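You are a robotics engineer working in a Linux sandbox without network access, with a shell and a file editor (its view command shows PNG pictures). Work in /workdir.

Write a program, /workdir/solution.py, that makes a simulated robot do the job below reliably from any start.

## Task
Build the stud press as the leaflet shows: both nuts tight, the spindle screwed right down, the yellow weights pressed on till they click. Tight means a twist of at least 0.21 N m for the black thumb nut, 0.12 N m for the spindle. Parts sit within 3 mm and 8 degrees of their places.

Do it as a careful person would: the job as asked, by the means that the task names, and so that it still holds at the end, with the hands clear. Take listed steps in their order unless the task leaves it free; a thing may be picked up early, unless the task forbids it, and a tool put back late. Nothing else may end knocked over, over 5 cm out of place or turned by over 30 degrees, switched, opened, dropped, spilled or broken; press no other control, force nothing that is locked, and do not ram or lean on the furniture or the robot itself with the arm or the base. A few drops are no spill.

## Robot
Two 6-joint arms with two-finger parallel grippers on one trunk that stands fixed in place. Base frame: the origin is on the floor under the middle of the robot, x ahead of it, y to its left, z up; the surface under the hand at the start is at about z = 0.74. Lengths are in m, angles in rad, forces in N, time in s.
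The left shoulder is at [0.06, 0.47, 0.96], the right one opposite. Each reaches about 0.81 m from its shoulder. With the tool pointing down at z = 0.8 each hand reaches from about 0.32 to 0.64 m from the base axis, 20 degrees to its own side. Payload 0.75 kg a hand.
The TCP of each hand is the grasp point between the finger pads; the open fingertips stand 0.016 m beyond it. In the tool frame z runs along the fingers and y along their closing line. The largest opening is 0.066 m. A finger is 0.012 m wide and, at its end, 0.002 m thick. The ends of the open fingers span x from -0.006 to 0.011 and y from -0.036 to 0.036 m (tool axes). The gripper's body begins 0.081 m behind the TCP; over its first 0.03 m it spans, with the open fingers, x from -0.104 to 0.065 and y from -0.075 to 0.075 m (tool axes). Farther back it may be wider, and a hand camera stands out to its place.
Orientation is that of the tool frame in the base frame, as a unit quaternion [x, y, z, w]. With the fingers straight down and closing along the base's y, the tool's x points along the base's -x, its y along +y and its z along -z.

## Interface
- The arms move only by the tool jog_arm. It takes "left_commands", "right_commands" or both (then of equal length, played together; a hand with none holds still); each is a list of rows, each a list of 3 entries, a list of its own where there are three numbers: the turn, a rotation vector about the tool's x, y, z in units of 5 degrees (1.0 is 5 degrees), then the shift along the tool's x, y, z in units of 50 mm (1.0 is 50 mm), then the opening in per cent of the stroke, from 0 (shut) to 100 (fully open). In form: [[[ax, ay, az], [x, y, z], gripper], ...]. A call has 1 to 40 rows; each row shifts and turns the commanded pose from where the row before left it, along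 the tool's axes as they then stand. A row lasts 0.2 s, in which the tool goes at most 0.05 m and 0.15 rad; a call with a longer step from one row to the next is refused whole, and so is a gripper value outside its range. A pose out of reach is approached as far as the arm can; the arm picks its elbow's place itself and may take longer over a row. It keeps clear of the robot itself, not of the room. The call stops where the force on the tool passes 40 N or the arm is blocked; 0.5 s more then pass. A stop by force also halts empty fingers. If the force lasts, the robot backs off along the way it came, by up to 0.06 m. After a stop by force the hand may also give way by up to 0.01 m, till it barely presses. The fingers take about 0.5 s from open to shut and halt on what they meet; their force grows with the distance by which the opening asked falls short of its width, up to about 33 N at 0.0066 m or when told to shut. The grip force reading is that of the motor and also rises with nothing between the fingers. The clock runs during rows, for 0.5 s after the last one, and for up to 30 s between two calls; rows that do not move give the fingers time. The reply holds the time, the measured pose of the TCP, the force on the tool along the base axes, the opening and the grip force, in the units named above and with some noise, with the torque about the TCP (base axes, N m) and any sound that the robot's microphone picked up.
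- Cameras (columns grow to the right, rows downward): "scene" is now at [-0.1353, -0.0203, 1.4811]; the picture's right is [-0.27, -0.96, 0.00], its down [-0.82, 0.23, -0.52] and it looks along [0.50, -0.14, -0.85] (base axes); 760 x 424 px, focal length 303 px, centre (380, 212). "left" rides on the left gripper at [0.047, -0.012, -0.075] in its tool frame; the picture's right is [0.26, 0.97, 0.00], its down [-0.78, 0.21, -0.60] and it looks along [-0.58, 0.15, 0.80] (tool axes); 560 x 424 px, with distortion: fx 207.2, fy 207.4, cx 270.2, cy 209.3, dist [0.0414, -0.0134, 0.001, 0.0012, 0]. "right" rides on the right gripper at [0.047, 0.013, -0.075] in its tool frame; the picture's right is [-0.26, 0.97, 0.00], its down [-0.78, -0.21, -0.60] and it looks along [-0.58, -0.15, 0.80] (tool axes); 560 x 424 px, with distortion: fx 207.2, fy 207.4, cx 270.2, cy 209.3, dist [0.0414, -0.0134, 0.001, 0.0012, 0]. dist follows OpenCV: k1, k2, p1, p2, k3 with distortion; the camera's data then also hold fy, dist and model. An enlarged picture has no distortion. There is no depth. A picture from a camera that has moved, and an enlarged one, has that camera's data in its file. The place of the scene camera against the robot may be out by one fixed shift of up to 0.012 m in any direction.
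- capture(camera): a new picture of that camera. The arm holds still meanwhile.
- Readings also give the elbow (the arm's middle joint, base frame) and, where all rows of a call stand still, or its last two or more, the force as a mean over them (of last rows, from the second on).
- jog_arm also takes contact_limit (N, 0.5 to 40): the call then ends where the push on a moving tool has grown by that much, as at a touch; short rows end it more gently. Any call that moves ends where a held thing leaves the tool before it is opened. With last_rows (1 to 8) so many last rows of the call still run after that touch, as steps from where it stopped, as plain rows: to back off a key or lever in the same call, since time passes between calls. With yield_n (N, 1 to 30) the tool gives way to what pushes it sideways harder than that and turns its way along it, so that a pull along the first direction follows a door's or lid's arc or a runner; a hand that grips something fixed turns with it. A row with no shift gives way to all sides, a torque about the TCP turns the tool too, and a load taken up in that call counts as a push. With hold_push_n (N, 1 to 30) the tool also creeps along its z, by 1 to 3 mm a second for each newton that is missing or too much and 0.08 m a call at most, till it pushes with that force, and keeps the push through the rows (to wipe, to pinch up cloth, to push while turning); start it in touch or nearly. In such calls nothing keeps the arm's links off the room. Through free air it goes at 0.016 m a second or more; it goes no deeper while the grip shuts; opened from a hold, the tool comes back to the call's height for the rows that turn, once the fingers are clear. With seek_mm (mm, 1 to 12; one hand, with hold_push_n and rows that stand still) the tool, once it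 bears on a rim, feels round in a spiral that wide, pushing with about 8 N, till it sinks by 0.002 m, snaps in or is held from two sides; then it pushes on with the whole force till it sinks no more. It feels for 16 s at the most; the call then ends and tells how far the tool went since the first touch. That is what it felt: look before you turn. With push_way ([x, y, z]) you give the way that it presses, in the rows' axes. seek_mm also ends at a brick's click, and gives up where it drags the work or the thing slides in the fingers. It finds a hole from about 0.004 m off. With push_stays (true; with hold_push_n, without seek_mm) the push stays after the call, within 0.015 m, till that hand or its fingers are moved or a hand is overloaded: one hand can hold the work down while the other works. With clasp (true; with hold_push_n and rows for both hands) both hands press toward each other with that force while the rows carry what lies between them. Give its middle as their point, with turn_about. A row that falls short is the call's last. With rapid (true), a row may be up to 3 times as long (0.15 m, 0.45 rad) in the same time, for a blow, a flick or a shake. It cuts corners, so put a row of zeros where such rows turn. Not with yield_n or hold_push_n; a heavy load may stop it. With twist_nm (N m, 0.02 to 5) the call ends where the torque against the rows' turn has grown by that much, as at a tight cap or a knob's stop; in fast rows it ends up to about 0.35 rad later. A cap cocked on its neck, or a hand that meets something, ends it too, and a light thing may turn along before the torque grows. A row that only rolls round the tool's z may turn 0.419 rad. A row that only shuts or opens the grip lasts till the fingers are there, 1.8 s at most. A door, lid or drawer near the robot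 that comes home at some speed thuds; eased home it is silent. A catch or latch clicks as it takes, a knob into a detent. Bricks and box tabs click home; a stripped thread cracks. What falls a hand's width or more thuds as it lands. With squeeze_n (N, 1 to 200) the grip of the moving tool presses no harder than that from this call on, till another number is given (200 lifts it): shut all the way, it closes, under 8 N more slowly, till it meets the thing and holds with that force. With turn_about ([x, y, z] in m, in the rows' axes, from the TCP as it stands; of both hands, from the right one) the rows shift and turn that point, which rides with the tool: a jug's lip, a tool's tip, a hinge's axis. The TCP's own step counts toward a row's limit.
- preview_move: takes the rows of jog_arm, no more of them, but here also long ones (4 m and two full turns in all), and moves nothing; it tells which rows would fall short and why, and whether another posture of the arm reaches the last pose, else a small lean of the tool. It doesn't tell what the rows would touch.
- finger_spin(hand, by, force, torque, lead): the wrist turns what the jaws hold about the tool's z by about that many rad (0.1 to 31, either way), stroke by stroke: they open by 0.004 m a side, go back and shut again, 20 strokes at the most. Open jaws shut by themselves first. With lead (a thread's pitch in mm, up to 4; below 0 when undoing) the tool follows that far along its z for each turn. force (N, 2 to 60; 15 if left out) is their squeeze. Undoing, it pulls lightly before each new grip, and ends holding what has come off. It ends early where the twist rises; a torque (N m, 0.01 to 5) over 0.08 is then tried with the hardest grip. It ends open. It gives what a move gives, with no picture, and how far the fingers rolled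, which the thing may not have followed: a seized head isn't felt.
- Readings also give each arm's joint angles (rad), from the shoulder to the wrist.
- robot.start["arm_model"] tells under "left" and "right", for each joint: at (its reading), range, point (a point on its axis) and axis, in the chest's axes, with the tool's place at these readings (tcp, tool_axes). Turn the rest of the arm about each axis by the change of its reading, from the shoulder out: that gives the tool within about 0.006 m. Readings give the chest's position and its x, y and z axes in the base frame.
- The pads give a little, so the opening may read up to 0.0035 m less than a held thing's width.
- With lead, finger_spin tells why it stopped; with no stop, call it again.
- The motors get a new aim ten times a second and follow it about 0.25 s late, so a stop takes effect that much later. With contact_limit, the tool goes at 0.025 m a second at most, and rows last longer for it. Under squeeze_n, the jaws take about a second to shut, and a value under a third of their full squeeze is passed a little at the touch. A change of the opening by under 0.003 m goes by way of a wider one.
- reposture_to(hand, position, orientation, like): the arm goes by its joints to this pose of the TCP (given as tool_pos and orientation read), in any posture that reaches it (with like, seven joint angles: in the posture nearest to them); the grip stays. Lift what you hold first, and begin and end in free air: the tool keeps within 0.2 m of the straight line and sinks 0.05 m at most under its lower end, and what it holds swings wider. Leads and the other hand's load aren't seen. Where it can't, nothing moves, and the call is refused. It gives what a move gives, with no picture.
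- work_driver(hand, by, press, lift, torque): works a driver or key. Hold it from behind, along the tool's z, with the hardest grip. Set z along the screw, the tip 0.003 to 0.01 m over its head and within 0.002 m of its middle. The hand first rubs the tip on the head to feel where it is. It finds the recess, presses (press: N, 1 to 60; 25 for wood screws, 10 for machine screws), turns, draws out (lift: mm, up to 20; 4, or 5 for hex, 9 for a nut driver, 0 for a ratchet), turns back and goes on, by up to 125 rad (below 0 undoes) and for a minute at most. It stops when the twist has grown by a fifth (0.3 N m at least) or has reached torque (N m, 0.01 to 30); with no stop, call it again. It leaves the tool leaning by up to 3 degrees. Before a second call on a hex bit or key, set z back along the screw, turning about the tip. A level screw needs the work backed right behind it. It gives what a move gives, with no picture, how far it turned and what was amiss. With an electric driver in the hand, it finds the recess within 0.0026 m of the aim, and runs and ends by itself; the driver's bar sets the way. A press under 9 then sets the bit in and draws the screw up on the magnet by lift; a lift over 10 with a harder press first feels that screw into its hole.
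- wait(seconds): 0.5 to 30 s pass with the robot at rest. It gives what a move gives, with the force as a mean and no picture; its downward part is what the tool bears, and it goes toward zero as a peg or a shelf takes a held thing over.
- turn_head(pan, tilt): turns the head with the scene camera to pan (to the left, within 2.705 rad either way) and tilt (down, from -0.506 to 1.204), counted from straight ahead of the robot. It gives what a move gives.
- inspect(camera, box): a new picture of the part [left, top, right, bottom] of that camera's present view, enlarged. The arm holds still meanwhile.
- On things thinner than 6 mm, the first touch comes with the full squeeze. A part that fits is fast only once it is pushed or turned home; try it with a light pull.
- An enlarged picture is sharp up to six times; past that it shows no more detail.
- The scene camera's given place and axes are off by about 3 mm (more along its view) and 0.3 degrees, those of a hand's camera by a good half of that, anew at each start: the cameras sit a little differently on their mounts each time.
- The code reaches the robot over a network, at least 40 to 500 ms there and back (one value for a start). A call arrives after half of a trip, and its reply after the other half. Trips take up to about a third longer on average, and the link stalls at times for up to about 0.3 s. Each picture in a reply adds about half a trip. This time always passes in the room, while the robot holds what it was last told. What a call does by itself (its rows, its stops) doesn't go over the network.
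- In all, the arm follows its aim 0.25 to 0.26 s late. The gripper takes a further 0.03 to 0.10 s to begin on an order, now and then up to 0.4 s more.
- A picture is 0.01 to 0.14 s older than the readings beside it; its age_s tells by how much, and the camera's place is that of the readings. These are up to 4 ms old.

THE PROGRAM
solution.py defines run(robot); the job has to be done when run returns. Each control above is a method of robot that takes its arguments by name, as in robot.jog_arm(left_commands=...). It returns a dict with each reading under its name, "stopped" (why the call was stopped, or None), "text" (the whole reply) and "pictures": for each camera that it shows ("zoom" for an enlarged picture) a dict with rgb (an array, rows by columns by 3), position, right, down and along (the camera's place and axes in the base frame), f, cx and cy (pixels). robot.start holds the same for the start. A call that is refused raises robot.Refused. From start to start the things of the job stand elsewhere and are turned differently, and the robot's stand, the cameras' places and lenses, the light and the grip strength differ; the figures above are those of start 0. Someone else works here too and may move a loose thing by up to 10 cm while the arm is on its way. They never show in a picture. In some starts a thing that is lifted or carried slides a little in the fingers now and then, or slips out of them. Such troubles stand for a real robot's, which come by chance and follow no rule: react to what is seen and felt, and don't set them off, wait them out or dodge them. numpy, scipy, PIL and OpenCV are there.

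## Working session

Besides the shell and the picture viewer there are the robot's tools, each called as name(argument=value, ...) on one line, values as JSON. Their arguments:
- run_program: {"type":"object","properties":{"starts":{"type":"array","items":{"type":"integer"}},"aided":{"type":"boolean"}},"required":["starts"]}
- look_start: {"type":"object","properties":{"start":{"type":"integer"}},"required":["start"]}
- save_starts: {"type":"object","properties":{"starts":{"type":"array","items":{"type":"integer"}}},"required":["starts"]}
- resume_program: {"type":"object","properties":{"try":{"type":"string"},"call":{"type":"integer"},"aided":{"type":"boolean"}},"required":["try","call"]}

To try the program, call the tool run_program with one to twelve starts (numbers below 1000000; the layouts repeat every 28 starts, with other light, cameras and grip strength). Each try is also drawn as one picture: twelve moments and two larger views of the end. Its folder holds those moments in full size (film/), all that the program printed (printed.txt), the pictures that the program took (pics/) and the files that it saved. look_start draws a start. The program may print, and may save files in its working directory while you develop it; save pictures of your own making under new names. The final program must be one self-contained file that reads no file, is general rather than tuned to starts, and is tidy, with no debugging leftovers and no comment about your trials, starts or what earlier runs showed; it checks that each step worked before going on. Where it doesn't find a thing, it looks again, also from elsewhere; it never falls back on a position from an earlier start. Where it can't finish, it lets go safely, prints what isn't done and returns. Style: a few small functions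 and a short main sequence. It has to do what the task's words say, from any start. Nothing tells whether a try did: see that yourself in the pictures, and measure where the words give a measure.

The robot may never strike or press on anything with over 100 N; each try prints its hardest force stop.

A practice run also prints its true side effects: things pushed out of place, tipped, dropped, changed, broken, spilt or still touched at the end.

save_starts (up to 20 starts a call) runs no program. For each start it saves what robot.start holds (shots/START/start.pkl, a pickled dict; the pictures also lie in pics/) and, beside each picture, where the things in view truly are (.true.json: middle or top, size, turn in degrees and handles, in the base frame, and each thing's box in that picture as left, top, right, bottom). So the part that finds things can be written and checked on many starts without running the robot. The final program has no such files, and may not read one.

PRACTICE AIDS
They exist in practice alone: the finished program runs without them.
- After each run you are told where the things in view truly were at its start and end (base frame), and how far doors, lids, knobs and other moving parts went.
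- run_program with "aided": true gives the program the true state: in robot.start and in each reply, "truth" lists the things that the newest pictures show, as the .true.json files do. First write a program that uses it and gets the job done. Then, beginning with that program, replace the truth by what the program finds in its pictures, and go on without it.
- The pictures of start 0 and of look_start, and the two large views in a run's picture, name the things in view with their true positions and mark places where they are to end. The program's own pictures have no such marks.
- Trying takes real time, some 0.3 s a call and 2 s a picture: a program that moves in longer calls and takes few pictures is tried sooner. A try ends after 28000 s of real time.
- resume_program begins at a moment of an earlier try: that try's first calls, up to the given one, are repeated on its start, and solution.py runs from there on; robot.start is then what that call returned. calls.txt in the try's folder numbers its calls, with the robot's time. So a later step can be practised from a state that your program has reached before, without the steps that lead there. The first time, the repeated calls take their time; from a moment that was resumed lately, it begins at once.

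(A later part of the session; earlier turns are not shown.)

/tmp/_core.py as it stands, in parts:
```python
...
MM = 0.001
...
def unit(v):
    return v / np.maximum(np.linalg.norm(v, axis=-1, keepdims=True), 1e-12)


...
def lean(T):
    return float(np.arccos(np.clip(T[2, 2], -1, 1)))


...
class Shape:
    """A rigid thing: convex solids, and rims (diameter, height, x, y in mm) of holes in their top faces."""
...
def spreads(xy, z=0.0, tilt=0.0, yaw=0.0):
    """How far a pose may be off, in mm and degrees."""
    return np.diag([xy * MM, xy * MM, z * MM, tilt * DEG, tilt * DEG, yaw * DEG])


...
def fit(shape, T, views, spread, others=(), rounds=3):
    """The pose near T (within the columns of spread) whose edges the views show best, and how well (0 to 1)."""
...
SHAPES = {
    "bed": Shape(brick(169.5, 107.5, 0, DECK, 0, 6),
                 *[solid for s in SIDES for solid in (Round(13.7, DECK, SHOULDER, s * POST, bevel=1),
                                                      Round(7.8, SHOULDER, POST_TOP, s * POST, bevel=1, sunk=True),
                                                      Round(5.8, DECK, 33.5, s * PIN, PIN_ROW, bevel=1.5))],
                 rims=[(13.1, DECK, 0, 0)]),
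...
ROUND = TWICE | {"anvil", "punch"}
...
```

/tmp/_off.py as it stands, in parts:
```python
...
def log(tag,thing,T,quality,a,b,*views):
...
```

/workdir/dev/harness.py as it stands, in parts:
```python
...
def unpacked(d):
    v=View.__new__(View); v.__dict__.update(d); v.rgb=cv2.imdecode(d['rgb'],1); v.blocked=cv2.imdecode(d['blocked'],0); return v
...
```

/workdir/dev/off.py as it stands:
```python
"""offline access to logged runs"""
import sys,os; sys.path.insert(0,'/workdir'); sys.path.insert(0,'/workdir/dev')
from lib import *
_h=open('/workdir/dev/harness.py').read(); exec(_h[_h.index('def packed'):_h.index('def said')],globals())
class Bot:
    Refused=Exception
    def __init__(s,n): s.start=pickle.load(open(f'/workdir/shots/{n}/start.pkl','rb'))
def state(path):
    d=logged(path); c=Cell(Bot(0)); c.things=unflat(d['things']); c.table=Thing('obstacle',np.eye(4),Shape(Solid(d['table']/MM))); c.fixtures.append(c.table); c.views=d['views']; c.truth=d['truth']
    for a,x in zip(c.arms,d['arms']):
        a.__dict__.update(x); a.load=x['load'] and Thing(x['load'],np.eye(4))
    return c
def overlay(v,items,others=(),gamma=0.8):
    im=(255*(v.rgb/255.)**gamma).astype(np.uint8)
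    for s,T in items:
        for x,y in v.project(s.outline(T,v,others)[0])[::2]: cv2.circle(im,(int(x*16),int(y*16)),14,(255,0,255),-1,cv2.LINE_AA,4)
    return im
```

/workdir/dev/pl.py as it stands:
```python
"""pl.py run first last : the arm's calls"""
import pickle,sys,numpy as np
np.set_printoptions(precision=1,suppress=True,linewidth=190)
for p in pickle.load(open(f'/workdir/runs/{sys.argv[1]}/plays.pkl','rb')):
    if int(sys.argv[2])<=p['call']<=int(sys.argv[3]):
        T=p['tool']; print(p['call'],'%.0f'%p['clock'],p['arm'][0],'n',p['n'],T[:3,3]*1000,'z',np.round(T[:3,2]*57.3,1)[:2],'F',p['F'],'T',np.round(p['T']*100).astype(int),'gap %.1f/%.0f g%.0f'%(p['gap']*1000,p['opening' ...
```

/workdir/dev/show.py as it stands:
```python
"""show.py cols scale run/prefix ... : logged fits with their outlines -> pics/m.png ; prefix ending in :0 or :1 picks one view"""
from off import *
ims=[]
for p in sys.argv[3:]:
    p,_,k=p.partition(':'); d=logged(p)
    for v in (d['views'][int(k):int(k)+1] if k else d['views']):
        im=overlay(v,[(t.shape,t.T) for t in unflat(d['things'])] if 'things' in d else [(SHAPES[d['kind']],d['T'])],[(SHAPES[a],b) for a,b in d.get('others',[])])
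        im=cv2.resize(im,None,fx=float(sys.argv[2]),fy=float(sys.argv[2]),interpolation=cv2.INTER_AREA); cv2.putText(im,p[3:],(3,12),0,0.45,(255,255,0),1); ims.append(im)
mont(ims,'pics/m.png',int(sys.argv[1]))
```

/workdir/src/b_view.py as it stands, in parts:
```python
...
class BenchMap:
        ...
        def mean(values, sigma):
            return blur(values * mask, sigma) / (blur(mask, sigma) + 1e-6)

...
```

```bash
cd /workdir; python3 dev/pl.py 030_start0 155 222 | cut -c1-200; grep -A8 "> pick L anvil\|> pick R anvil" runs/030_start1/log.txt | cut -c1-170 | head -40;  grep -B9 "TROUBLE" runs/030_start4/log.txt | head -12 | cut -c1-170
```

```text
155 254 l n 1 [560.2 191.7 839.2] z [ -4.3 -22.7] F [ 6.  -2.3 -1.4] T [ 4 -3  3] gap 36.9/37 g0  
156 256 l n 4 [554.3 173.6 798.1] z [ -4.2 -21.5] F [-5.4  2.9  1.3] T [ 4  3 -4] gap 36.9/37 g0  
159 257 l n 1 [557.2 172.2 799.9] z [ -3.5 -21.9] F [ 6.2 -3.5 -1.9] T [ 5 -1  5] gap 36.9/37 g0  
160 258 l n 1 [556.8 171.1 800.6] z [ -3.6 -22.2] F [ 3.4 -2.4 -0.1] T [ 2 -5  3] gap 22.6/0 g34  
161 259 l n 2 [556.8 171.2 800.7] z [ -3.5 -22.2] F [ 4.1 -1.6 -0.3] T [ 2 -3  4] gap 22.6/0 g33  
164 261 l n 4 [554.5 172.5 840.3] z [ -4.  -21.9] F [-0.6  0.  -1.9] T [-3 -4  0] gap 22.6/0 g33  
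165 265 l n 15 [331.9   4.2 801.9] z [-21.2  -8.6] F [-0.7  1.9  0.8] T [ 6 -1  1] gap 22.6/0 g33  
169 266 l n 2 [333.8   1.9 795.7] z [-21.6  -8.9] F [-4.   4.8 -0.2] T [ 4 -4  3] gap 22.6/0 g34  
170 267 l n 1 [331.8   5.2 792.2] z [-22.2  -7.9] F [-2.1  2.7  0.3] T [-10   1  -2] gap 22.6/0 g33  
171 268 l n 1 [332.1   5.8 789.3] z [-22.4  -7.9] F [-2.6  5.2  2.7] T [5 3 2] gap 22.6/0 g33  
172 269 l n 1 [333.    4.7 788.5] z [-22.2  -8.1] F [-1.8  3.5  1.5] T [ 6  1 -1] gap 22.6/0 g33  
173 270 l n 1 [333.1   4.6 787.2] z [-22.2  -8.2] F [-2.2  2.7  1.3] T [ 9  3 -2] gap 22.6/0 g33  
174 271 l n 4 [332.9   4.8 779.8] z [-22.   -8.9] F [ 2.5 -1.   4.8] T [ 9 -1  2] gap 22.6/0 g33  
175 272 l n 1 [332.7   5.4 777.5] z [-22.  -9.] F [ 1.1 -0.2  4. ] T [11  4  3] gap 31.9/32 g1  
176 273 l n 1 [332.7   5.5 777.5] z [-22.  -9.] F [1.  0.  3.9] T [11  5  1] gap 31.8/32 g0  
177 275 l n 5 [352.5  13.3 824.7] z [-22.2  -9.1] F [-1.3  0.5 -2.3] T [-5  2 -2] gap 31.7/32 g0  
180 276 l n 1 [352.3  13.  825.2] z [-22.2  -9.2] F [-0.7 -0.1 -2.1] T [-7 -4 -4] gap 31.7/32 g0  
181 277 l n 1 [353.3  11.9 827.8] z [-21.9  -9.5] F [ 3.  -3.1 -2.1] T [ 5  0 -4] gap 43.4/44 g0  
182 277 l n 1 [353.5  11.9 828. ] z [-21.8  -9.6] F [ 1.  -3.5 -2.4] T [ 3  2 -3] gap 43.4/44 g0  
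183 279 l n 5 [373.4  19.1 879.9] z [-21.5  -9.9] F [-2.5  1.6 -2.2] T [-7  0 -1] gap 43.4/44 g0  
184 280 r n 1 [ 235.2 -471.  1103.5] z [ 1.2 -0.5] F [1.5 0.4 0.4] T [-1  2  0] gap 50.1/50 g0  
185 285 l n 23 [ 234.1  470.5 1102.1] z [0.6 0.1] F [ 2.  -0.5  1.2] T [-1  0  1] gap 43.4/44 g0  
192 299 l n 28 [352.3  13.5 820.6] z [-21.1  -7.2] F [-3.9  5.5  0.8] T [6 6 4] gap 36.7/37 g0  
195 300 l n 1 [351.6  12.3 821.5] z [-21.4  -7.6] F [ 2.1 -3.  -2. ] T [-2 -9 -5] gap 36.7/37 g0  
196 301 l n 1 [351.8  11.8 824.3] z [-21.4  -7.6] F [-1.3  3.1 -1.5] T [-3 -5 -4] gap 36.7/37 g0  
197 303 l n 5 [332.    5.  781.3] z [-21.4  -7.6] F [ 1.1 -0.5  1.4] T [6 0 0] gap 36.7/37 g0  
200 304 l n 1 [332.5   6.7 780.5] z [-21.   -7.2] F [-0.6  2.  -1.8] T [-4  2  2] gap 36.7/37 g0  
201 305 l n 1 [332.5   4.8 783.4] z [-21.1  -7.7] F [ 2.7 -3.6 -2.1] T [6 3 0] gap 36.7/37 g0  
202 306 l n 1 [332.5   4.8 783.7] z [-21.1  -7.7] F [ 3.  -1.6 -0.2] T [7 1 2] gap 22.7/0 g33  
203 307 l n 2 [332.5   4.8 783.9] z [-21.1  -7.7] F [ 2.3 -1.9  0.1] T [4 2 0] gap 22.7/0 g33  
206 309 l n 4 [332.2   6.3 827. ] z [-20.9  -7.6] F [-0.2  1.  -2.3] T [-2 -3 -1] gap 22.7/0 g33  
207 310 l n 4 [332.6   8.  802.3] z [-21.9  -9.9] F [-0.2 -0.7  1.6] T [11  0  0] gap 22.7/0 g33  
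211 312 l n 3 [330.6   5.1 794.3] z [-20.  -9.] F [-0.4  0.2  0.9] T [ 1  8 -4] gap 22.7/0 g33  
212 313 l n 1 [332.1   6.  791.3] z [-19.7  -8.7] F [-3.   2.9  0.8] T [-1 -1 -3] gap 22.7/0 g33  
213 314 l n 1 [332.1   6.  791.6] z [-19.7  -8.7] F [ 2.7 -2.  -1.3] T [ 8 -1  1] gap 22.7/0 g33  
214 314 l n 1 [332.    5.9 791.8] z [-19.7  -8.7] F [ 0.2 -0.8 -1.8] T [-3 -4  5] gap 22.7/0 g33  
215 315 l n 1 [331.5   5.4 790.4] z [-19.8  -8.8] F [-1.9  4.3  0.1] T [ 3 -3  0] gap 22.7/0 g33  
216 316 l n 1 [331.6   5.4 787.9] z [-19.9  -8.8] F [-1.5  2.4 -0.2] T [8 2 3] gap 22.7/0 g33  
217 317 l n 4 [331.7   5.  783. ] z [-19.8  -9.3] F [1.9 0.8 8.3] T [23 22 -2] gap 22.7/0 g33  
218 320 l n 10 [331.7   5.  783. ] z [-19.8  -9.3] F [ 2.2 -1.8  3.8] T [10  8 -3] gap 22.7/0 g33 {'hold_push_n': 3, 'push_way': [np.float64(-0.3810067660993949), np.float64(0.026923815537232252), np.
219 322 l n 10 [331.8   5.  782.9] z [-19.8  -9.4] F [1.5 1.1 7.1] T [16 14 -4] gap 22.7/0 g33 {'hold_push_n': 6, 'push_way': [np.float64(-0.3809964306027696), np.float64(0.026968704862487453), np.flo
220 325 l n 10 [331.9   4.8 782.7] z [-19.8  -9.5] F [-2.6  4.6 11.2] T [28 19 -4] gap 22.7/0 g33 {'hold_push_n': 10, 'push_way': [np.float64(-0.38192075663565694), np.float64(0.02760605813542274), np
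221 326 l n 1 [331.8   4.7 782.7] z [-19.8  -9.5] F [-1.8  6.1 11. ] T [23 21 -3] gap 22.7/0 g34  
[ 213    394] > pick L anvil@[465, 298, 771] hold22~0w24
[ 216    415]     measure anvil [464.4 298.6 771. ] lean 0.0 d [-1.   0.6  0. ] [0. 0. 0.] q 0.61
[ 220    419]     measure anvil [465.4 298.1 771. ] lean 0.0 d [ 1.  -0.6  0. ] [0. 0. 0.] q 0.56
[ 228    427]     measure anvil [465.8 298.5 771. ] lean 1.3 d [0.4 0.4 0. ] [ 1.  -0.9  0. ] q 0.60
[ 232    435]     check_load anvil [266.9   6.8 774.7] lean 0.6 d [ 0.2 -0.1  3.2] [ 0.4  0.1 -0. ] q 0.66
[ 233    435]     sight bed [268.1   2.3 740. ] lean 0.0 d [-0.   0.6  0. ] [ 0.  0. -0.] q 0.56
[ 241    446]    peck 11.0 True [-0.1  0.4  4.8] [ 0.4  0.7 -0. ] F [-1.9  2.9  0.6] T [70. 30.  0.] gap 22.5 
[ 245    456] TROUBLE push_home Trouble("the anvil doesn't go home")
[ 245    456] > clear_hands
--
[ 268    481] > pick L anvil@[282, 138, 740] hold22~0w24
[ 271    500]     measure anvil [282.4 138.2 740. ] lean 0.0 d [ 0.2 -0.1  0. ] [0. 0. 0.] q 0.62
[ 274    503]     measure anvil [282.7 138.1 740. ] lean 0.0 d [ 0.3 -0.1  0. ] [0. 0. 0.] q 0.58
[ 278    507]     measure anvil [282.4 139.3 739.8] lean 1.0 d [-0.3  1.2 -0.2] [ 0.9 -0.5  0. ] q 0.54
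[ 282    514]     check_load anvil [267.3   7.1 771.5] lean 1.3 d [ 0.  -0.3  2.6] [ 0.1  0.5 -0. ] q 0.63
[ 283    514]     sight bed [268.    1.8 740. ] lean 0.0 d [-0.1 -0.5  0. ] [0.  0.  0.1] q 0.49
[ 290    523]    peck 11.0 True [-0.1  0.6  7.3] [0.3 0.7 0.1] F [-2.5  1.2  1.1] T [-70.  20.   0.] gap 22.5 
[ 294    534] TROUBLE push_home Trouble("the anvil doesn't go home")
[ 294    534] > clear_hands
--
[ 316    558] > pick L anvil@[279, 139, 740] hold22~0w24
[ 319    575]     measure anvil [279.6 139.4 740. ] lean 0.0 d [ 0.2 -0.1  0. ] [0. 0. 0.] q 0.65
[ 323    579]     measure anvil [279.5 139.3 740. ] lean 0.0 d [-0.1 -0.1  0. ] [0. 0. 0.] q 0.57
[ 331    587]     measure anvil [280.  139.3 739.9] lean 1.7 d [ 0.5  0.  -0.1] [ 1.6 -0.4  0. ] q 0.54
[ 335    594]     check_load anvil [266.7   4.6 772.7] lean 0.8 d [ 0.1 -0.1  2.8] [ 0.4  0.2 -0. ] q 0.66
[ 336    594]     sight bed [268.1   2.  740. ] lean 0.0 d [0.1 0.2 0. ] [ 0.  0. -0.] q 0.59
[ 340    600]    peck 11.0 True [0.3 0.9 6.5] [0.1 0.3 0.1] F [-2.3  2.9  0.6] T [ 20.  10. -50.] gap 22.3 
[ 344    610] TROUBLE push_home Trouble("the anvil doesn't go home")
[ 344    610] > clear_hands
--
[ 366    635] > pick L anvil@[281, 137, 740] hold22~0w24
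[ 369    651]     measure anvil [281.2 137.1 740. ] lean 0.0 d [ 0.4 -0.   0. ] [0. 0. 0.] q 0.64
[ 372    654]     measure anvil [281.4 137.1 740. ] lean 0.0 d [ 0.2 -0.   0. ] [0. 0. 0.] q 0.57
[ 378    659]     measure anvil [281.9 137.5 739.9] lean 1.2 d [ 0.5  0.4 -0.1] [ 1.2 -0.2  0. ] q 0.55
[ 382    666]     check_load anvil [268.2   4.5 771.8] lean 0.7 d [ 0.  -0.3  3. ] [0.1 0.4 0. ] q 0.66
[ 383    666]     sight bed [268.   2. 740.] lean 0.0 d [-0.1 -0.   0. ] [ 0.  0. -0.] q 0.57
[ 390    676]    peck 11.0 False [ 0.7 -0.6 12.1] [-0.1  0.1 -0.1] F [-2.4  6.4  8.3] T [100.  60. -30.] gap 22.5 
[ 393    677]     check_load anvil [267.1   3.  765.9] lean 0.5 d [ 0.  -0.   0.3] [ 0.1 -0.   0. ] q 0.66
[ 394    677]     sight bed [268.   2. 740.] lean 0.0 d [-0.  0.  0.] [ 0.  0. -0.] q 0.57
--
[ 195    357]     measure bed [380.  120.8 740. ] lean 0.0 d [0.4 0.2 0. ] [ 0.  0. -0.] q 0.54
[ 209    382]    hauled, left [ 1.5 -1.4 -1.2] F [-3.1 24.5  0.9] T [ 10.  50. 170.] gap 14.1 
[ 212    387] > survey
[ 219    392]   bed bed@[317, 11, 740] -93 lacks [] clutter 9
[ 219    392] > pick L anvil@[532, 300, 771] hold0~0w24
[ 222    411]     measure anvil [531.1 299.7 771. ] lean 0.0 d [-0.6 -0.7  0. ] [0. 0. 0.] q 0.55
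[ 226    415]     measure anvil [531.  299.9 771. ] lean 0.0 d [-0.1  0.2  0. ] [0. 0. 0.] q 0.53
[ 232    421]     measure anvil [532.1 300.4 771.2] lean 0.3 d [1.1 0.5 0.2] [ 0.2  0.1 -0. ] q 0.58
[ 234    432]    ! left left joints allow a turn about the tool's z of: [4.712, -1.222] | heard: thud | stopped in row 32 (left hand): the held thing left the tool; the c
[ 234    432] TROUBLE do_step Trouble('the left arm was stopped in row 32 (left hand): the held thing left the tool; the commanded pose is now the measured one')
--
[ 602    969]     measure cross bar [438.5 355.2 739.8] lean 0.8 d [ 0.7  0.2 -0.2] [0.1 0.8 0.1] q 0.50
```

View /workdir/pics/m.png

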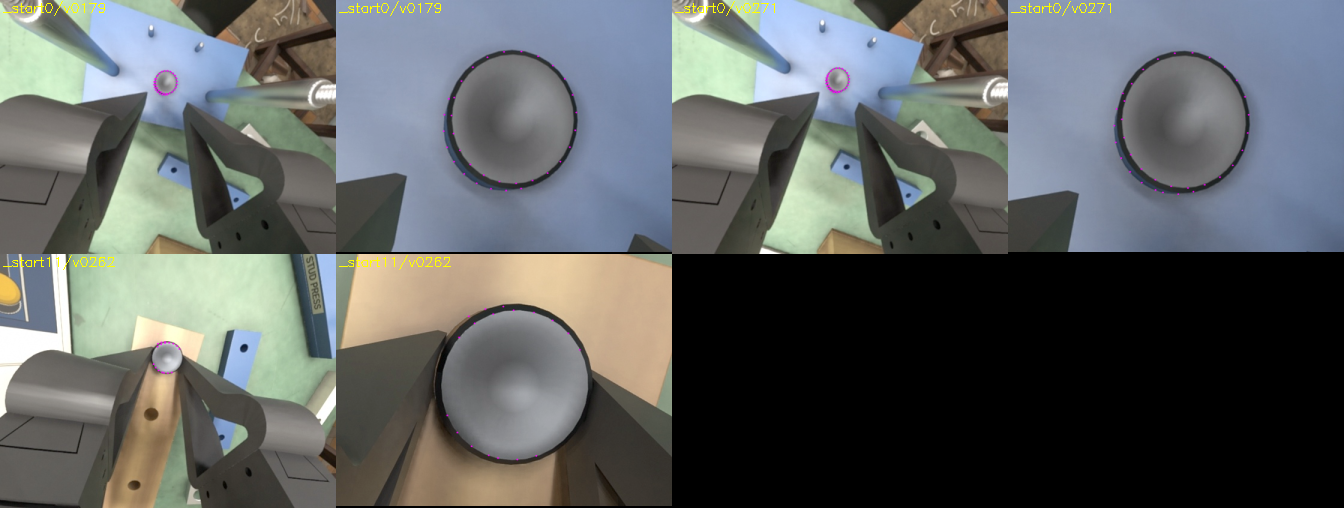

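```bash
cd /workdir; cat > /tmp/a.py <<'E'
import re,sys,numpy as np,pickle,glob
for s in (0,1,4,6,8,9,11,13):
    out=[];fresh=False
    for l in open(f'/workdir/runs/030_start{s}/log.txt'):
        if '> pick' in l: fresh=l.split()[l.split().index('pick')+1]
        m=re.search(r'check_load (.*?) \[.*? d \[(.*?)\]',l)
        if m and fresh: out.append(f"{fresh}{m[1][:3]}{float(m[2].split()[2]):+.1f}"); fresh=False
    print(s,' '.join(out))
    d=pickle.load(open(sorted(glob.glob(f'/workdir/runs/030_start{s}/s*_survey.pkl'))[0],'rb'))
    t=d['truth']; P=[];Q=[]
    for k,T,c,f in d['things']:
        if k in('spring','bush','washer','nut','weight','anvil'):
            cand=[u['centre'] for n in t for u in t[n]]
            c=min(cand,key=lambda c:np.hypot(*(np.array(c[:2])-T[:2,3])))
            if np.hypot(*(np.array(c[:2])-T[:2,3]))<0.02: P.append(T[0,3]+1j*T[1,3]);Q.append(c[0]+1j*c[1])
    P=np.array(P);Q=np.array(Q); a=np.vdot(Q-Q.mean(),P-P.mean())/np.vdot(Q-Q.mean(),Q-Q.mean())
    print('   scale',round(abs(a),4),len(P),'eye',d['views'][0]['T'][:3,3].round(4),'offs',[np.round(a['offsets']*1000) for a in d['arms']])
E
./py /tmp/a.py; cat src/f_calib.py; sed -n '/^class BenchMap/,$p' src/b_view.py
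```

```text
0 Rbus+1.8 Rnut+0.2 Lanv+0.2 Lanv+0.3 Lanv+0.0 Lanv+0.3 Lanv+3.1 Lanv+2.8
   scale 1.0017 10 eye [-0.1374  0.0039  1.4926] offs [array([-19.,   1.,   1.,  37.,  47.,  -7.]), array([ 16.,   2.,   3., -34.,  24.,   1.])]
1 Lbus+1.6 Lpun-0.3 Rfen-0.2 Lnut+0.4 Lanv+3.2 Lanv+2.6 Lanv+2.8 Lanv+3.0 Lanv+3.0 Lanv+0.1
   scale 0.9986 10 eye [-0.1231 -0.0025  1.485 ] offs [array([-19.,  -4.,   2.,  38.,  -8., -54.]), array([ -1.,  -3.,   1.,  17., -23., -39.])]
4 Lfen-0.1 Rspr+0.4 Lnut-0.0 Rnut-0.1 Lfen-0.5 Rspr-0.1 Rspr-0.0 Rbus+0.3 Lbus-0.8 Lram-0.4 Lpun+0.0 Lcro-7.1
   scale 1.0019 10 eye [-0.1331  0.0023  1.4835] offs [array([ -1.,   2.,  -0., -19.,  15., -20.]), array([  4.,  -8.,   6.,  23., -24., -31.])]
6 Lspi-7.1 Lcro-1.1 Lram-0.3 Lspr-0.3 Rbus+1.3 Lanv+0.8 Rwei-0.2 Rfen+0.3 Lfen-0.3 Lspr-0.2 Rspr+0.1 Rbus-0.1 Rbus-0.8 Lram-0.5 Lpun-1.1 Rpun-2.2 Lcro-0.8 Rwas-0.8 Rwas-0.8 Rnut-0.3 Rnut+0.1 Lspi+2.7 Lspi+0.0
   scale 0.9966 10 eye [-0.1162 -0.0086  1.4822] offs [array([-19.,  -5.,   0.,  50., -28.,   0.]), array([ -6.,  -6.,   8.,  28., -44., -56.])]
8 Lram-0.4 Lanv-0.2 Rfen-0.1 Rspr-0.1 Rspr-0.1 Rbus+1.6 Rbus-0.3 Lram-0.8 Lpun-2.3 Lcro-0.9 Rwas-1.1 Rwas-1.0 Rnut-0.1 Rnut+0.1 Lspi-0.9 Lspi+1.7
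   scale 0.9957 10 eye [-0.1234 -0.0092  1.4886] offs [array([ -7.,  -8.,  10.,  58., -39., -27.]), array([-11., -13.,  17.,   5.,   4.,  49.])]
9 Lcro-0.5 Lcro-0.3 Rfen-0.0 Lanv+0.1 Rfen-0.1 Lspr-0.2 Rspr+0.1 Rbus-0.2 Rbus+0.1 Lram-0.7 Lpun-2.9 Lcro-1.5 Rwas-0.5 Rwas-0.8 Rnut+0.1 Rnut+0.4 Lspi-0.5 Lspi+0.6 Lspi+0.7
   scale 0.9993 10 eye [-0.1267  0.0095  1.488 ] offs [array([-14.,  -1.,   1.,  33.,  10.,  23.]), array([  0.,  -5.,   5.,   8., -10.,  16.])]
11 Rbus+0.9 Rnut+0.3 Lram-0.1 Lanv+0.2 Lfen-0.0 Rspr+0.1 Rspr+0.0 Rbus+1.0 Rbus-0.3 Lram-0.4 Lpun+0.1 Lcro-0.3 Rwas-0.3 Rwas-0.5 Rnut+0.5 Rnut-0.0 Lspi-1.0 Lspi+0.2 Rwei+0.4 Rwei-0.9
   scale 1.0004 10 eye [-0.1113  0.0034  1.4856] offs [array([ -4.,   2.,  -5.,  18., -14., -17.]), array([  6.,   6.,  -4., -23.,  -3.,  12.])]
13 Rnut+0.3 Lfen-0.2 Lanv+1.3 Lfen-0.3 Rspr+0.0 Rspr+0.1 Rbus+1.7 Rbus-0.9 Lram-0.4 Lpun-1.0 Lpun-0.9 Lpun-0.9 Lpun-1.0 Lpun-0.9 Lpun+0.1 Lcro-0.8 Rwas-0.2 Rwas-0.4 Rnut+0.2 Rnut+0.1 Lspi-0.6
   scale 0.9992 10 eye [-0.1324 -0.0136  1.4905] offs [array([-13.,  -8.,   8.,  45.,  17.,  76.]), array([  1.,  -5.,   6.,  -9.,  34., -49.])]


# ---------------------------------------------------------------- calibration

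def scene_picture(robot, wide):
    """The bench as the scene camera shows it in enlarged pictures."""
    size, tiles = np.array([152, 85]), []
    top, bottom = wide.project([(0.75, 0, BENCH + 0.03), (0.2, 0, BENCH)])[:, 1]
    for row in np.linspace(top, bottom - size[1], int((bottom - top - 5) / (size[1] - 5)) + 1):
        x = on_bench(wide.T, np.r_[0, (row + size[1] - wide.centre[1]) / wide.focal[1], 1])[0]
        left, right = wide.project([(x + 0.05, 0.6, BENCH), (x + 0.05, -0.56, BENCH)])[:, 0]
        for column in np.linspace(left, right - size[0], int((right - left - 5) / (size[0] - 5)) + 1):
            box = [int(v) for v in np.r_[column, row, (column, row) + size]]
            tiles.append(View(robot.inspect(camera="scene", box=box)["pictures"]["zoom"]))
    return stitched(wide, tiles)


def calibration_poses(arm):
    """Hand poses high over the bench that differ in place, roll and lean."""
    spots = [(0.33, 0.33, 0.00, 1.0, 0.0, 0.0), (0.43, 0.36, 0.00, -0.9, 0.0, -0.3),
             (0.44, 0.20, 0.02, -1.9, -0.3, -0.1), (0.33, 0.06, 0.00, -1.0, 0.0, 0.0),
             (0.31, 0.13, 0.01, 0.6, 0.35, 0.1), (0.36, 0.24, 0.02, 1.9, 0.0, 0.15)]
    s = arm.side
    return [pointing_down((x, s * y, BENCH + 0.21 + z), s * yaw, (s * a, b)) for x, y, z, yaw, a, b in spots]


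def calibrate(arms, wide, shots):
    """Fits the scene camera's pose and each arm's joint offsets and camera mount to the shots."""
    spread = np.r_[[10 * MM] * 3, [0.3 * DEG] * 3,
                   np.tile(np.r_[[1 * DEG] * 3, [3 * DEG] * 3, [1.7 * MM] * 3, [0.17 * DEG] * 3], 2),
                   np.tile(np.r_[[0.2 * MM] * 3, [0.04 * DEG] * 3], len(shots))]
    pairs = [(rays[::len(rays) // 50 + 1], carry(inverse(wide.T), points)[::len(rays) // 50 + 1])
             for _, _, rays, points in shots]

    def arm_terms(x, arm):
        terms = x[6 + 12 * arms.index(arm):]
        return terms[:6], nudged(arm.read_mount, terms[6:12])

    def misses(scaled):
        x, found = scaled * spread, [scaled]
        scene = nudged(wide.T, x[:6])
        for k, ((arm, q, _, _), (rays, scene_rays)) in enumerate(zip(shots, pairs)):
            offsets, mount = arm_terms(x, arm)
            camera = nudged(arm.chain(q + offsets)[0] @ mount, x[30 + 6 * k:36 + 6 * k])
            found.append((on_bench(camera, rays) - on_bench(scene, scene_rays))[:, :2].ravel() / (0.3 * MM))
        return np.concatenate(found)

    x = least_squares(misses, np.zeros(len(spread)), max_nfev=5, method="trf", x_scale=30.0).x * spread
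    wide.T = nudged(wide.T, x[:6])
    for arm in arms:
        arm.offsets, arm.mount = arm_terms(x, arm)
class BenchMap:
    """The grain of the bench top, at one cell a millimetre."""
    CORNER, CELLS, PATCH = np.array([0.15, -0.68]), (660, 1300), 17

    def __init__(self, view):
        self.grain, self.bare = self.flatten(view, tuple(slice(0, n) for n in self.CELLS))

    def point(self, row, column):
        return np.stack([self.CORNER[0] + row * MM, self.CORNER[1] + column * MM, BENCH + 0 * row], -1)

    def cell(self, point):
        return np.round((np.asarray(point)[..., :2] - self.CORNER) / MM).astype(int)

    def window(self, point, reach):
        return tuple(slice(int(np.clip(c - reach / MM, 0, n - 9)), int(np.clip(c + reach / MM, 9, n)))
                     for c, n in zip(self.cell(point), self.CELLS))

    def flatten(self, view, window):
        pixels = view.project(self.point(*np.mgrid[window]))
        mask = sample(cv2.erode(view.green, np.ones((5, 5), np.uint8), borderValue=0), pixels, cv2.INTER_NEAREST)
        mask = (mask & view.shows(pixels)).astype(np.float32)
        shade = sample(np.log(view.rgb.sum(-1, dtype=np.float32) + 10), pixels)

        def mean(values, sigma):
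            return blur(values * mask, sigma) / (blur(mask, sigma) + 1e-6)

        grain = (mean(shade, 0.9) - mean(shade, 3.5)) * mask
        return grain / np.sqrt(mean(grain * grain, 8) + 1e-5), mask

    def matches(self, view, search):
        """Rays of the view (camera axes) and the points of the map that they show."""
        window = self.window(view.eye, min(1.5 * (view.eye[2] - BENCH), 0.36))
        grain, mask = self.flatten(view, window)
        half, wide = self.PATCH, self.PATCH + search
        usable = cv2.blur(mask * self.bare[window], (2 * half + 1,) * 2)[half:-half:12, half:-half:12] > 0.6
        spots = np.argwhere(usable) * 12 + half
        seen, mapped = [], []
        for i, j in spots[::len(spots) // 150 + 1]:
            row, column = i + window[0].start, j + window[1].start
            if min(row, column, self.CELLS[0] - 1 - row, self.CELLS[1] - 1 - column) < wide:
                continue
            fit = cv2.matchTemplate(self.grain[row - wide:row + wide + 1, column - wide:column + wide + 1],
                                    grain[i - half:i + half + 1, j - half:j + half + 1], cv2.TM_CCOEFF_NORMED)
            _, best, _, (b, a) = cv2.minMaxLoc(fit)
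            if best > 0.4 and 0 < min(a, b) and max(a, b) < 2 * search:
                shift = [a + peak_offset(*fit[a - 1:a + 2, b]) - search,
                         b + peak_offset(*fit[a, b - 1:b + 2]) - search, 0]
                seen.append(self.point(row, column))
                mapped.append(seen[-1] + np.array(shift) * MM)
        if len(seen) < 15:
            return None
        seen, mapped = np.array(seen, float), np.array(mapped, float)
        _, agree = cv2.findHomography(seen[:, :2] / MM, mapped[:, :2] / MM, cv2.RANSAC, 1 + search / 40)
        if agree is None or agree.sum() < max(15, 0.3 * len(seen)):
            return None
        agree = agree.ravel() > 0
        return carry(inverse(view.T), seen[agree]), mapped[agree]

    def locate(self, view, searches):
        """Corrects the view's pose by the grain and gives the matches, or None if too few show."""
        for search in searches:
            found = self.matches(view, search)
            if found is None:
                return None
            rays, points = found
            trust = np.r_[[1 / MM] * 3, [4 / DEG] * 3] * (0.5 if search < 10 else 0.005)
            step = least_squares(
                lambda s: np.r_[(on_bench(nudged(view.T, s), rays) - points)[:, :2].ravel() / MM, s * trust],
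                np.zeros(6), x_scale=MM, loss="soft_l1", f_scale=0.4, max_nfev=8).x
            view.T = nudged(view.T, step)
        return found


def stitched(wide, tiles):
    """One view, five times as fine as the wide one, from enlarged pictures of the same camera."""
    spans = [np.array([wide.centre + (corner - tile.centre) * wide.focal / tile.focal
                       for corner in (np.zeros(2), tile.size - 1)]) * 5 for tile in tiles]
    origin = np.min(spans, (0, 1))
    size = tuple((np.max(spans, (0, 1)) - origin).astype(int) + 1)
    view = View(dict(wide.picture, rgb=np.zeros((*size[::-1], 3), np.uint8)))
    view.T, view.focal, view.centre = wide.T, 5 * wide.focal, 5 * wide.centre - origin

    def placed(source, image):
        scale = view.focal / source.focal
        warp = np.column_stack([np.diag(scale), view.centre - scale * source.centre])
        return cv2.warpAffine(image.astype(np.float32), warp, size)

    coarse, total, weights = placed(wide, wide.rgb), 0, 0
    for tile in tiles:
        inside = cv2.distanceTransform(np.pad(np.ones(tile.rgb.shape[:2], np.uint8), 1), cv2.DIST_C, 3)[1:-1, 1:-1]
        weight, rgb = placed(tile, np.clip(inside - 1, 0, 15))[..., None], placed(tile, tile.rgb)
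        total, weights = total + weight * rgb * (weight * coarse).sum((0, 1)) / (weight * rgb).sum((0, 1)), weights + weight
    view.rgb = np.where(weights > 0, total / np.maximum(weights, 1e-6), coarse).clip(0, 255).astype(np.uint8)
    view.bench_tone = wide.bench_tone
    return view
```

```bash
cd /workdir; cat src/c_shape.py
```

```text
# ---------------------------------------------------------------- shapes, and fitting them to pictures

FAR = 25 * MM


def ring(radius, count):
    angles = np.arange(count) * 2 * np.pi / count
    return radius * np.column_stack([np.cos(angles), np.sin(angles), np.zeros(count)])


def spaced(a, b, step):
    count = int(norm(b - a) / step) + 1
    return a + (b - a) * (np.arange(count)[:, None] + 0.5) / count


class Solid:
    """A convex body, given by its corners (in mm)."""

    def __init__(self, corners):
        self.corners = np.asarray(corners, float) * MM
        hull = ConvexHull(self.corners)
        self.planes = np.unique(hull.equations.round(7), axis=0)
        self.ridges = [self.corners[np.delete(hull.simplices[k], j)] for k, j in np.argwhere(hull.neighbors >= 0)
                       if hull.neighbors[k, j] > k
                       and hull.equations[k, :3] @ hull.equations[hull.neighbors[k, j], :3] < 0.99]
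        self.edge_points = [spaced(a, b, 2 * MM) for a, b in self.ridges]

    def outline(self, eye):
        return [(points, np.tile(unit(b - a), (len(points), 1)))
                for points, (a, b) in zip(self.edge_points, self.ridges)]

    def filling(self):
        """Points spread through the body, a little inside it."""
        low, high = self.corners.min(0), self.corners.max(0)
        points = low + (high - low) * qmc.Halton(3, scramble=False).random(int(np.sort(high - low)[1:].prod() / 12e-6) + 9)
        return points[(points @ self.planes[:, :3].T + self.planes[:, 3]).max(-1) < -0.8 * MM]

    def hides(self, points, eye):
        at_points = points @ self.planes[:, :3].T + self.planes[:, 3] + 0.15 * MM
        at_eye = self.planes[:, :3] @ eye + self.planes[:, 3] + 0.15 * MM
        crossing = at_points / (at_points - at_eye + 1e-12)
        enter = np.where(at_points > at_eye, crossing, 0).max(-1).clip(0)
        leave = np.where(at_points < at_eye, crossing, 1).min(-1).clip(None, 1)
        return enter < leave


def brick(length, width, low, high, x=0, y=0):
    return Solid([(x + a * length / 2, y + b * width / 2, z) for a in (-1, 1) for b in (-1, 1) for z in (low, high)])


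def circle(centre, radius):
    points = ring(radius, max(16, int(2 * np.pi * radius / (1.5 * MM))))
    return centre + points, unit(np.cross(EZ, points))


class Round(Solid):
    """An upright cylinder whose top edge may be bevelled."""

    def __init__(self, diameter, low, high, x=0, y=0, bevel=0.0, sunk=False):
        super().__init__(np.vstack([ring(diameter / 2, 12) + (x, y, z) for z in (low, high - bevel)]
                                   + [ring(diameter / 2 - bevel, 12) + (x, y, high)]))
        self.radius, self.ends = diameter / 2 * MM, np.array([(x, y, low), (x, y, high - bevel)]) * MM
        self.circles = [circle(self.ends[1] + EZ * bevel * MM, self.radius - bevel * MM)]
        self.circles += [] if sunk else [circle(self.ends[0], self.radius)]

    def outline(self, eye):
        toward = (eye - self.ends[0]) * (1, 1, 0)
        if norm(toward) < 1.5 * self.radius:
            return self.circles
        angle, line = np.arccos(self.radius / norm(toward)), spaced(*self.ends, 1.5 * MM)
        return self.circles + [(line + rot(EZ * a) @ unit(toward) * self.radius, np.tile(EZ, (len(line), 1)))
                               for a in (angle, -angle)]


class Ball(Solid):
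    def __init__(self, diameter, height):
        self.radius, self.centre = diameter / 2 * MM, EZ * height * MM
        levels = np.linspace(-height, diameter / 2 - 0.5, 6)
        super().__init__(np.vstack([ring(np.sqrt(diameter ** 2 / 4 - z * z), 10) + EZ * (height + z) for z in levels]))

    def outline(self, eye):
        toward, sine = unit(eye - self.centre), self.radius / norm(eye - self.centre)
        across = unit(np.cross(toward, (0.6, 0.8, 0.001)))
        axes = np.array([across, np.cross(toward, across), toward])
        points, tangents = circle(EZ * self.radius * sine, self.radius * np.sqrt(1 - sine * sine))
        points = self.centre + points @ axes
        return [(points[points[:, 2] > 0], (tangents @ axes)[points[:, 2] > 0])]


class Shape:
    """A rigid thing: convex solids, and rims (diameter, height, x, y in mm) of holes in their top faces."""

    def __init__(self, *solids, rims=()):
        self.solids = solids
        self.rims = [circle(np.array([x, y, z]) * MM, d / 2 * MM) for d, z, x, y in rims]
        self.corners = np.vstack([solid.corners for solid in solids])
        self.low, self.high = self.corners.min(0), self.corners.max(0)
        self.middle = (self.low + self.high) / 2
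        self.radius = np.linalg.norm(self.corners - self.middle, axis=1).max()
        self.skin = np.vstack([self.corners] + [points[::2] for solid in solids for points in solid.edge_points])
        self.planes = np.vstack([solid.planes for solid in solids])
        self.firsts = np.cumsum([0] + [len(solid.planes) for solid in solids[:-1]])

    @cached_property
    def filling(self):
        points = np.vstack([solid.filling() for solid in self.solids])
        return points[np.linspace(0, len(points) - 1, min(len(points), 110)).astype(int)]

    @cached_property
    def halo(self):
        points = self.low - 9 * MM + (self.high - self.low + 18 * MM) * qmc.Halton(3, scramble=False).random(3000)
        return points[abs(self.distances(points) - 7 * MM) < 2 * MM][:130]

    def around(self, T, eye):
        """Points that the eye sees just outside the outline."""
        points = carry(T, self.halo)
        return points[~self.hides(T, 2 * points - eye, eye)]

    def distances(self, points):
        return np.maximum.reduceat(points @ self.planes[:, :3].T + self.planes[:, 3], self.firsts, 1).min(1)

    def distance(self, points):
        near = ((points > self.low - FAR) & (points < self.high + FAR)).all(1)
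        return self.distances(points[near]).min(initial=FAR)

    def hides(self, T, points, eye):
        points, eye = carry(inverse(T), points), carry(inverse(T), eye)
        hidden = np.zeros(len(points), bool)
        near = np.linalg.norm(np.cross(unit(points - eye), self.middle - eye), axis=1) < self.radius
        if near.any():
            hidden[near] = np.any([solid.hides(points[near], eye) for solid in self.solids], 0)
        return hidden

    def outline(self, T, view, others=()):
        """The points of the edges that the view shows, and their directions, in base axes."""
        eye = carry(inverse(T), view.eye)
        edges = self.rims + [edge for solid in self.solids for edge in solid.outline(eye)]
        points, tangents = carry(T, np.vstack([e[0] for e in edges])), np.vstack([e[1] for e in edges]) @ T[:3, :3].T
        keep = view.shows(view.project(points), 3) & (np.linalg.norm(np.cross(tangents, unit(points - view.eye)), axis=1) > 0.2)
        for shape, place in [(self, T), *others]:
            keep[keep] = ~shape.hides(place, points[keep], view.eye)
        return points[keep], tangents[keep]


class Group:
    """Things whose edges are fitted as one, at the pose of the first."""

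    def __init__(self, things):
        self.members = [(thing.shape, inverse(things[0].T) @ thing.T) for thing in things]
        self.radius = things[0].shape.radius

    def outline(self, T, view, others=()):
        placed = [(shape, T @ U) for shape, U in self.members]
        return np.hstack([shape.outline(U, view, [*others, *placed[:k], *placed[k + 1:]]) for k, (shape, U) in enumerate(placed)])


def clearance(shape, T, other, U):
    """The gap between two shapes, FAR at the most and below 0 where they overlap."""
    between = inverse(T) @ U
    middle = carry(between, other.middle)
    if norm(middle - middle.clip(shape.low, shape.high)) > other.radius + FAR:
        return FAR
    return min(shape.distance(carry(between, other.skin)), other.distance(carry(inverse(between), shape.skin)))


class Edges:
    """How sharply a view changes across the outline of a shape, at steps along each normal."""
    STEP = 0.5

    def __init__(self, shape, T, view, others, reach):
        points, tangents = shape.outline(T, view, others)
        points, tangents = points[::len(points) // 250 + 1], tangents[::len(points) // 250 + 1]
        pixels = view.project(points)
        along = unit(view.project(points + tangents * 1e-4) - pixels)
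        normals = along[:, ::-1] * (1, -1)
        slopes = np.column_stack([((view.project(points + axis * 1e-4) - pixels) * normals).sum(1) / 1e-4
                                  for axis in np.eye(3)])
        self.slopes = np.hstack([slopes, np.cross(points - T[:3, 3], slopes)])
        self.scale = np.linalg.norm(slopes, axis=1)
        half = int((reach * np.median(self.scale) if len(points) else 0) / self.STEP) + 8
        self.offsets = np.arange(-half, half + 1) * self.STEP
        spots = pixels[:, None] + normals[:, None] * self.offsets[:, None]
        change = sum(sample(view.tone, spots + (along * side + normals * 0.7)[:, None])
                     - sample(view.tone, spots + (along * side - normals * 0.7)[:, None]) for side in (-1, 0, 1))
        self.change = np.linalg.norm(change, axis=-1) / 3 * view.shows(spots)
        self.strength = self.change / (self.change + 0.15)
        self.glaring = (sample(view.rgb, spots[:, half - 3:half + 4]) > 240).all((1, 2))

    def scores(self, steps, tolerance):
        index = np.rint((steps @ self.slopes.T - self.offsets[0]) / self.STEP).astype(int)
        width = int(tolerance * np.median(self.scale) / self.STEP) * 2 + 3
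        wide = cv2.blur(cv2.dilate(self.strength, np.ones((1, width), np.uint8)), (width - 2, 1))
        return wide[np.arange(len(wide)), index.clip(0, len(self.offsets) - 1)].sum(1)

    def nearest(self, step, spread):
        """For each point the offset of the best edge near where step puts it, and that edge's strength."""
        a, b, c = self.change[:, :-2], self.change[:, 1:-1], self.change[:, 2:]
        peaks = self.offsets[1:-1] + peak_offset(a, b, c).clip(-0.5, 0.5) * self.STEP
        width = np.hypot(spread * self.scale, 0.5)[:, None]
        merit = (self.strength[:, 1:-1] * ((b >= a) & (b > c))
                 * np.exp(-0.5 * ((peaks - (self.slopes @ step)[:, None]) / width) ** 2))
        best = np.arange(len(merit)), merit.argmax(1)
        return peaks[best], merit[best]


def spreads(xy, z=0.0, tilt=0.0, yaw=0.0):
    """How far a pose may be off, in mm and degrees."""
    return np.diag([xy * MM, xy * MM, z * MM, tilt * DEG, tilt * DEG, yaw * DEG])


@lru_cache(maxsize=None)
def scatter(dimensions):
    return 2 * qmc.Halton(dimensions, scramble=False).random(100 * dimensions) - 1


def fit(shape, T, views, spread, others=(), rounds=3):
    """The pose near T (within the columns of spread) whose edges the views show best, and how well (0 to 1)."""
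    spread = spread[:, abs(spread).sum(0) > 0]
    amounts, start, quality = np.zeros(spread.shape[1]), T, 0.0
    for turn in range(rounds):
        size = 0.3 ** turn
        reach = size * (abs(spread[:3]).max() + abs(spread[3:]).max() * shape.radius) * 1.5
        edges = [e for e in (Edges(shape, T, view, others, reach) for view in views) if len(e.slopes) > 3]
        if not edges:
            return T, 0.0
        slopes, step = np.vstack([e.slopes for e in edges]) @ spread, np.zeros(len(amounts))
        for part in (1, 0.5, 0.25) if turn < 2 else ():
            trials = np.vstack([step, step + size * part * scatter(len(step))])
            step = trials[sum(e.scores(trials @ spread.T, reach * part / 16) for e in edges).argmax()]
        for width in np.array([1, 0.6, 0.35, 0.25]) * max(reach / 12, 0.7 * MM):
            offsets, weights = np.hstack([e.nearest(spread @ step, width) for e in edges])
            pull = slopes.T * weights ** 2 / 4
            step = np.linalg.solve(pull @ slopes + np.eye(len(step)), pull @ offsets - amounts)
        glaring = np.hstack([e.glaring for e in edges])
        amounts, quality = amounts + step, float(np.where(glaring, np.maximum(weights, 0.35), weights).mean())
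        T = nudged(start, spread @ amounts)
    return T, quality


def refit(shape, T, views, spread, others=()):
    """Like fit, but seeks farther round where the edges match only fairly."""
    near = fit(shape, T, views, spread, others)
    far = fit(shape, T, views, 3.5 * spread, others) if near[1] < 0.5 else near
    return fit(shape, far[0], views, spread, others) if far[1] > near[1] + 0.04 else near
```

```bash
cd /workdir; cat > dev/zbias.py <<'E'
"""zbias.py kind 'Shape(...)' ... : z of resting parts when fitted with z free"""
from off import *
kind=sys.argv[1]; shapes=[SHAPES[kind]]+[eval(s) for s in sys.argv[2:]]
runs=os.environ.get('RUNS','030')
files=sorted(glob.glob(f'/workdir/runs/{runs}_start*/v*_measure_{kind.replace(" ","")}.pkl'))
data=[]
for f in files:
    d=pickle.load(open(f,'rb'))
    if d['spread'][2,2]>0.0005 or lean(d['T0'])>0.01 or not any(abs(d['T0'][2,3]-z)<1e-4 for z in [0.74,0.771,0.7445]+[float(x) for x in os.environ.get('Z','0').split()]): continue
    data.append((f,d))
data=data[::len(data)//int(os.environ.get('MAX',30))+1]
for f,d in data: d['views']=[unpacked(v) for v in d['views']]
print(len(data))
for sh in shapes:
    res=[]
    for f,d in data:
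        r=[]
        for dz in (-2,2):
            T0=d['T'].copy(); ray=unit(d['views'][0].eye-T0[:3,3]); T0[:3,3]+=ray*dz*MM
            T,q=fit(sh,T0,d['views'],spreads(2,3,0,2*(kind not in ROUND)),[(SHAPES[a],b) for a,b in d['others']]); r.append(((T[2,3]-d['T0'][2,3])/MM,q))
        res.append(r)
    res=np.array(res); z=res[...,0].ravel()
    print('mean %.2f sd %.2f q %.3f'%(z.mean(),z.std(),res[...,1].mean()),np.round(np.percentile(z,[0,10,25,50,75,90,100]),1))
E
time ./py dev/zbias.py anvil "Shape(Round(24,11,25),Round(12,0,11,sunk=True))" "Shape(Round(24,11,25),Round(12,0,11,sunk=True),rims=[(21.6,25,0,0)])" "Shape(Round(24,11,25,bevel=1.2),Round(12,0,11,sunk=True))" "Shape(Round(24,11,25),Round(12,0,11,sunk=True),rims=[(21,25,0,0)])" "Shape(Round(24,11,25),Round(12,0,11,sunk=True),rims=[(22,25,0,0)])"; ./py dev/show.py 4 0.6 030_start1/v0220:1 030_start1/v0232:1 030_start1/v0216:1 030_start0/v0158:1
```

```text
28
mean 0.71 sd 1.25 q 0.594 [-0.9 -0.4 -0.3  0.3  1.7  2.5  3.6]
mean -2.71 sd 2.22 q 0.582 [-8.8 -6.8 -2.6 -1.7 -1.6 -1.1  0.1]
mean -1.24 sd 0.45 q 0.505 [-2.  -1.7 -1.5 -1.3 -1.1 -0.8  0.4]
mean 2.16 sd 1.31 q 0.572 [-0.4  0.4  1.4  2.2  2.8  3.9  5.3]
mean -1.13 sd 1.30 q 0.434 [-4.  -2.1 -1.7 -1.6 -1.   0.4  2.6]
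mean -1.10 sd 0.54 q 0.557 [-1.8 -1.7 -1.5 -1.3 -0.8 -0.2  0.4]
real	0m7.690s
user	0m7.623s
sys	0m0.244s
```

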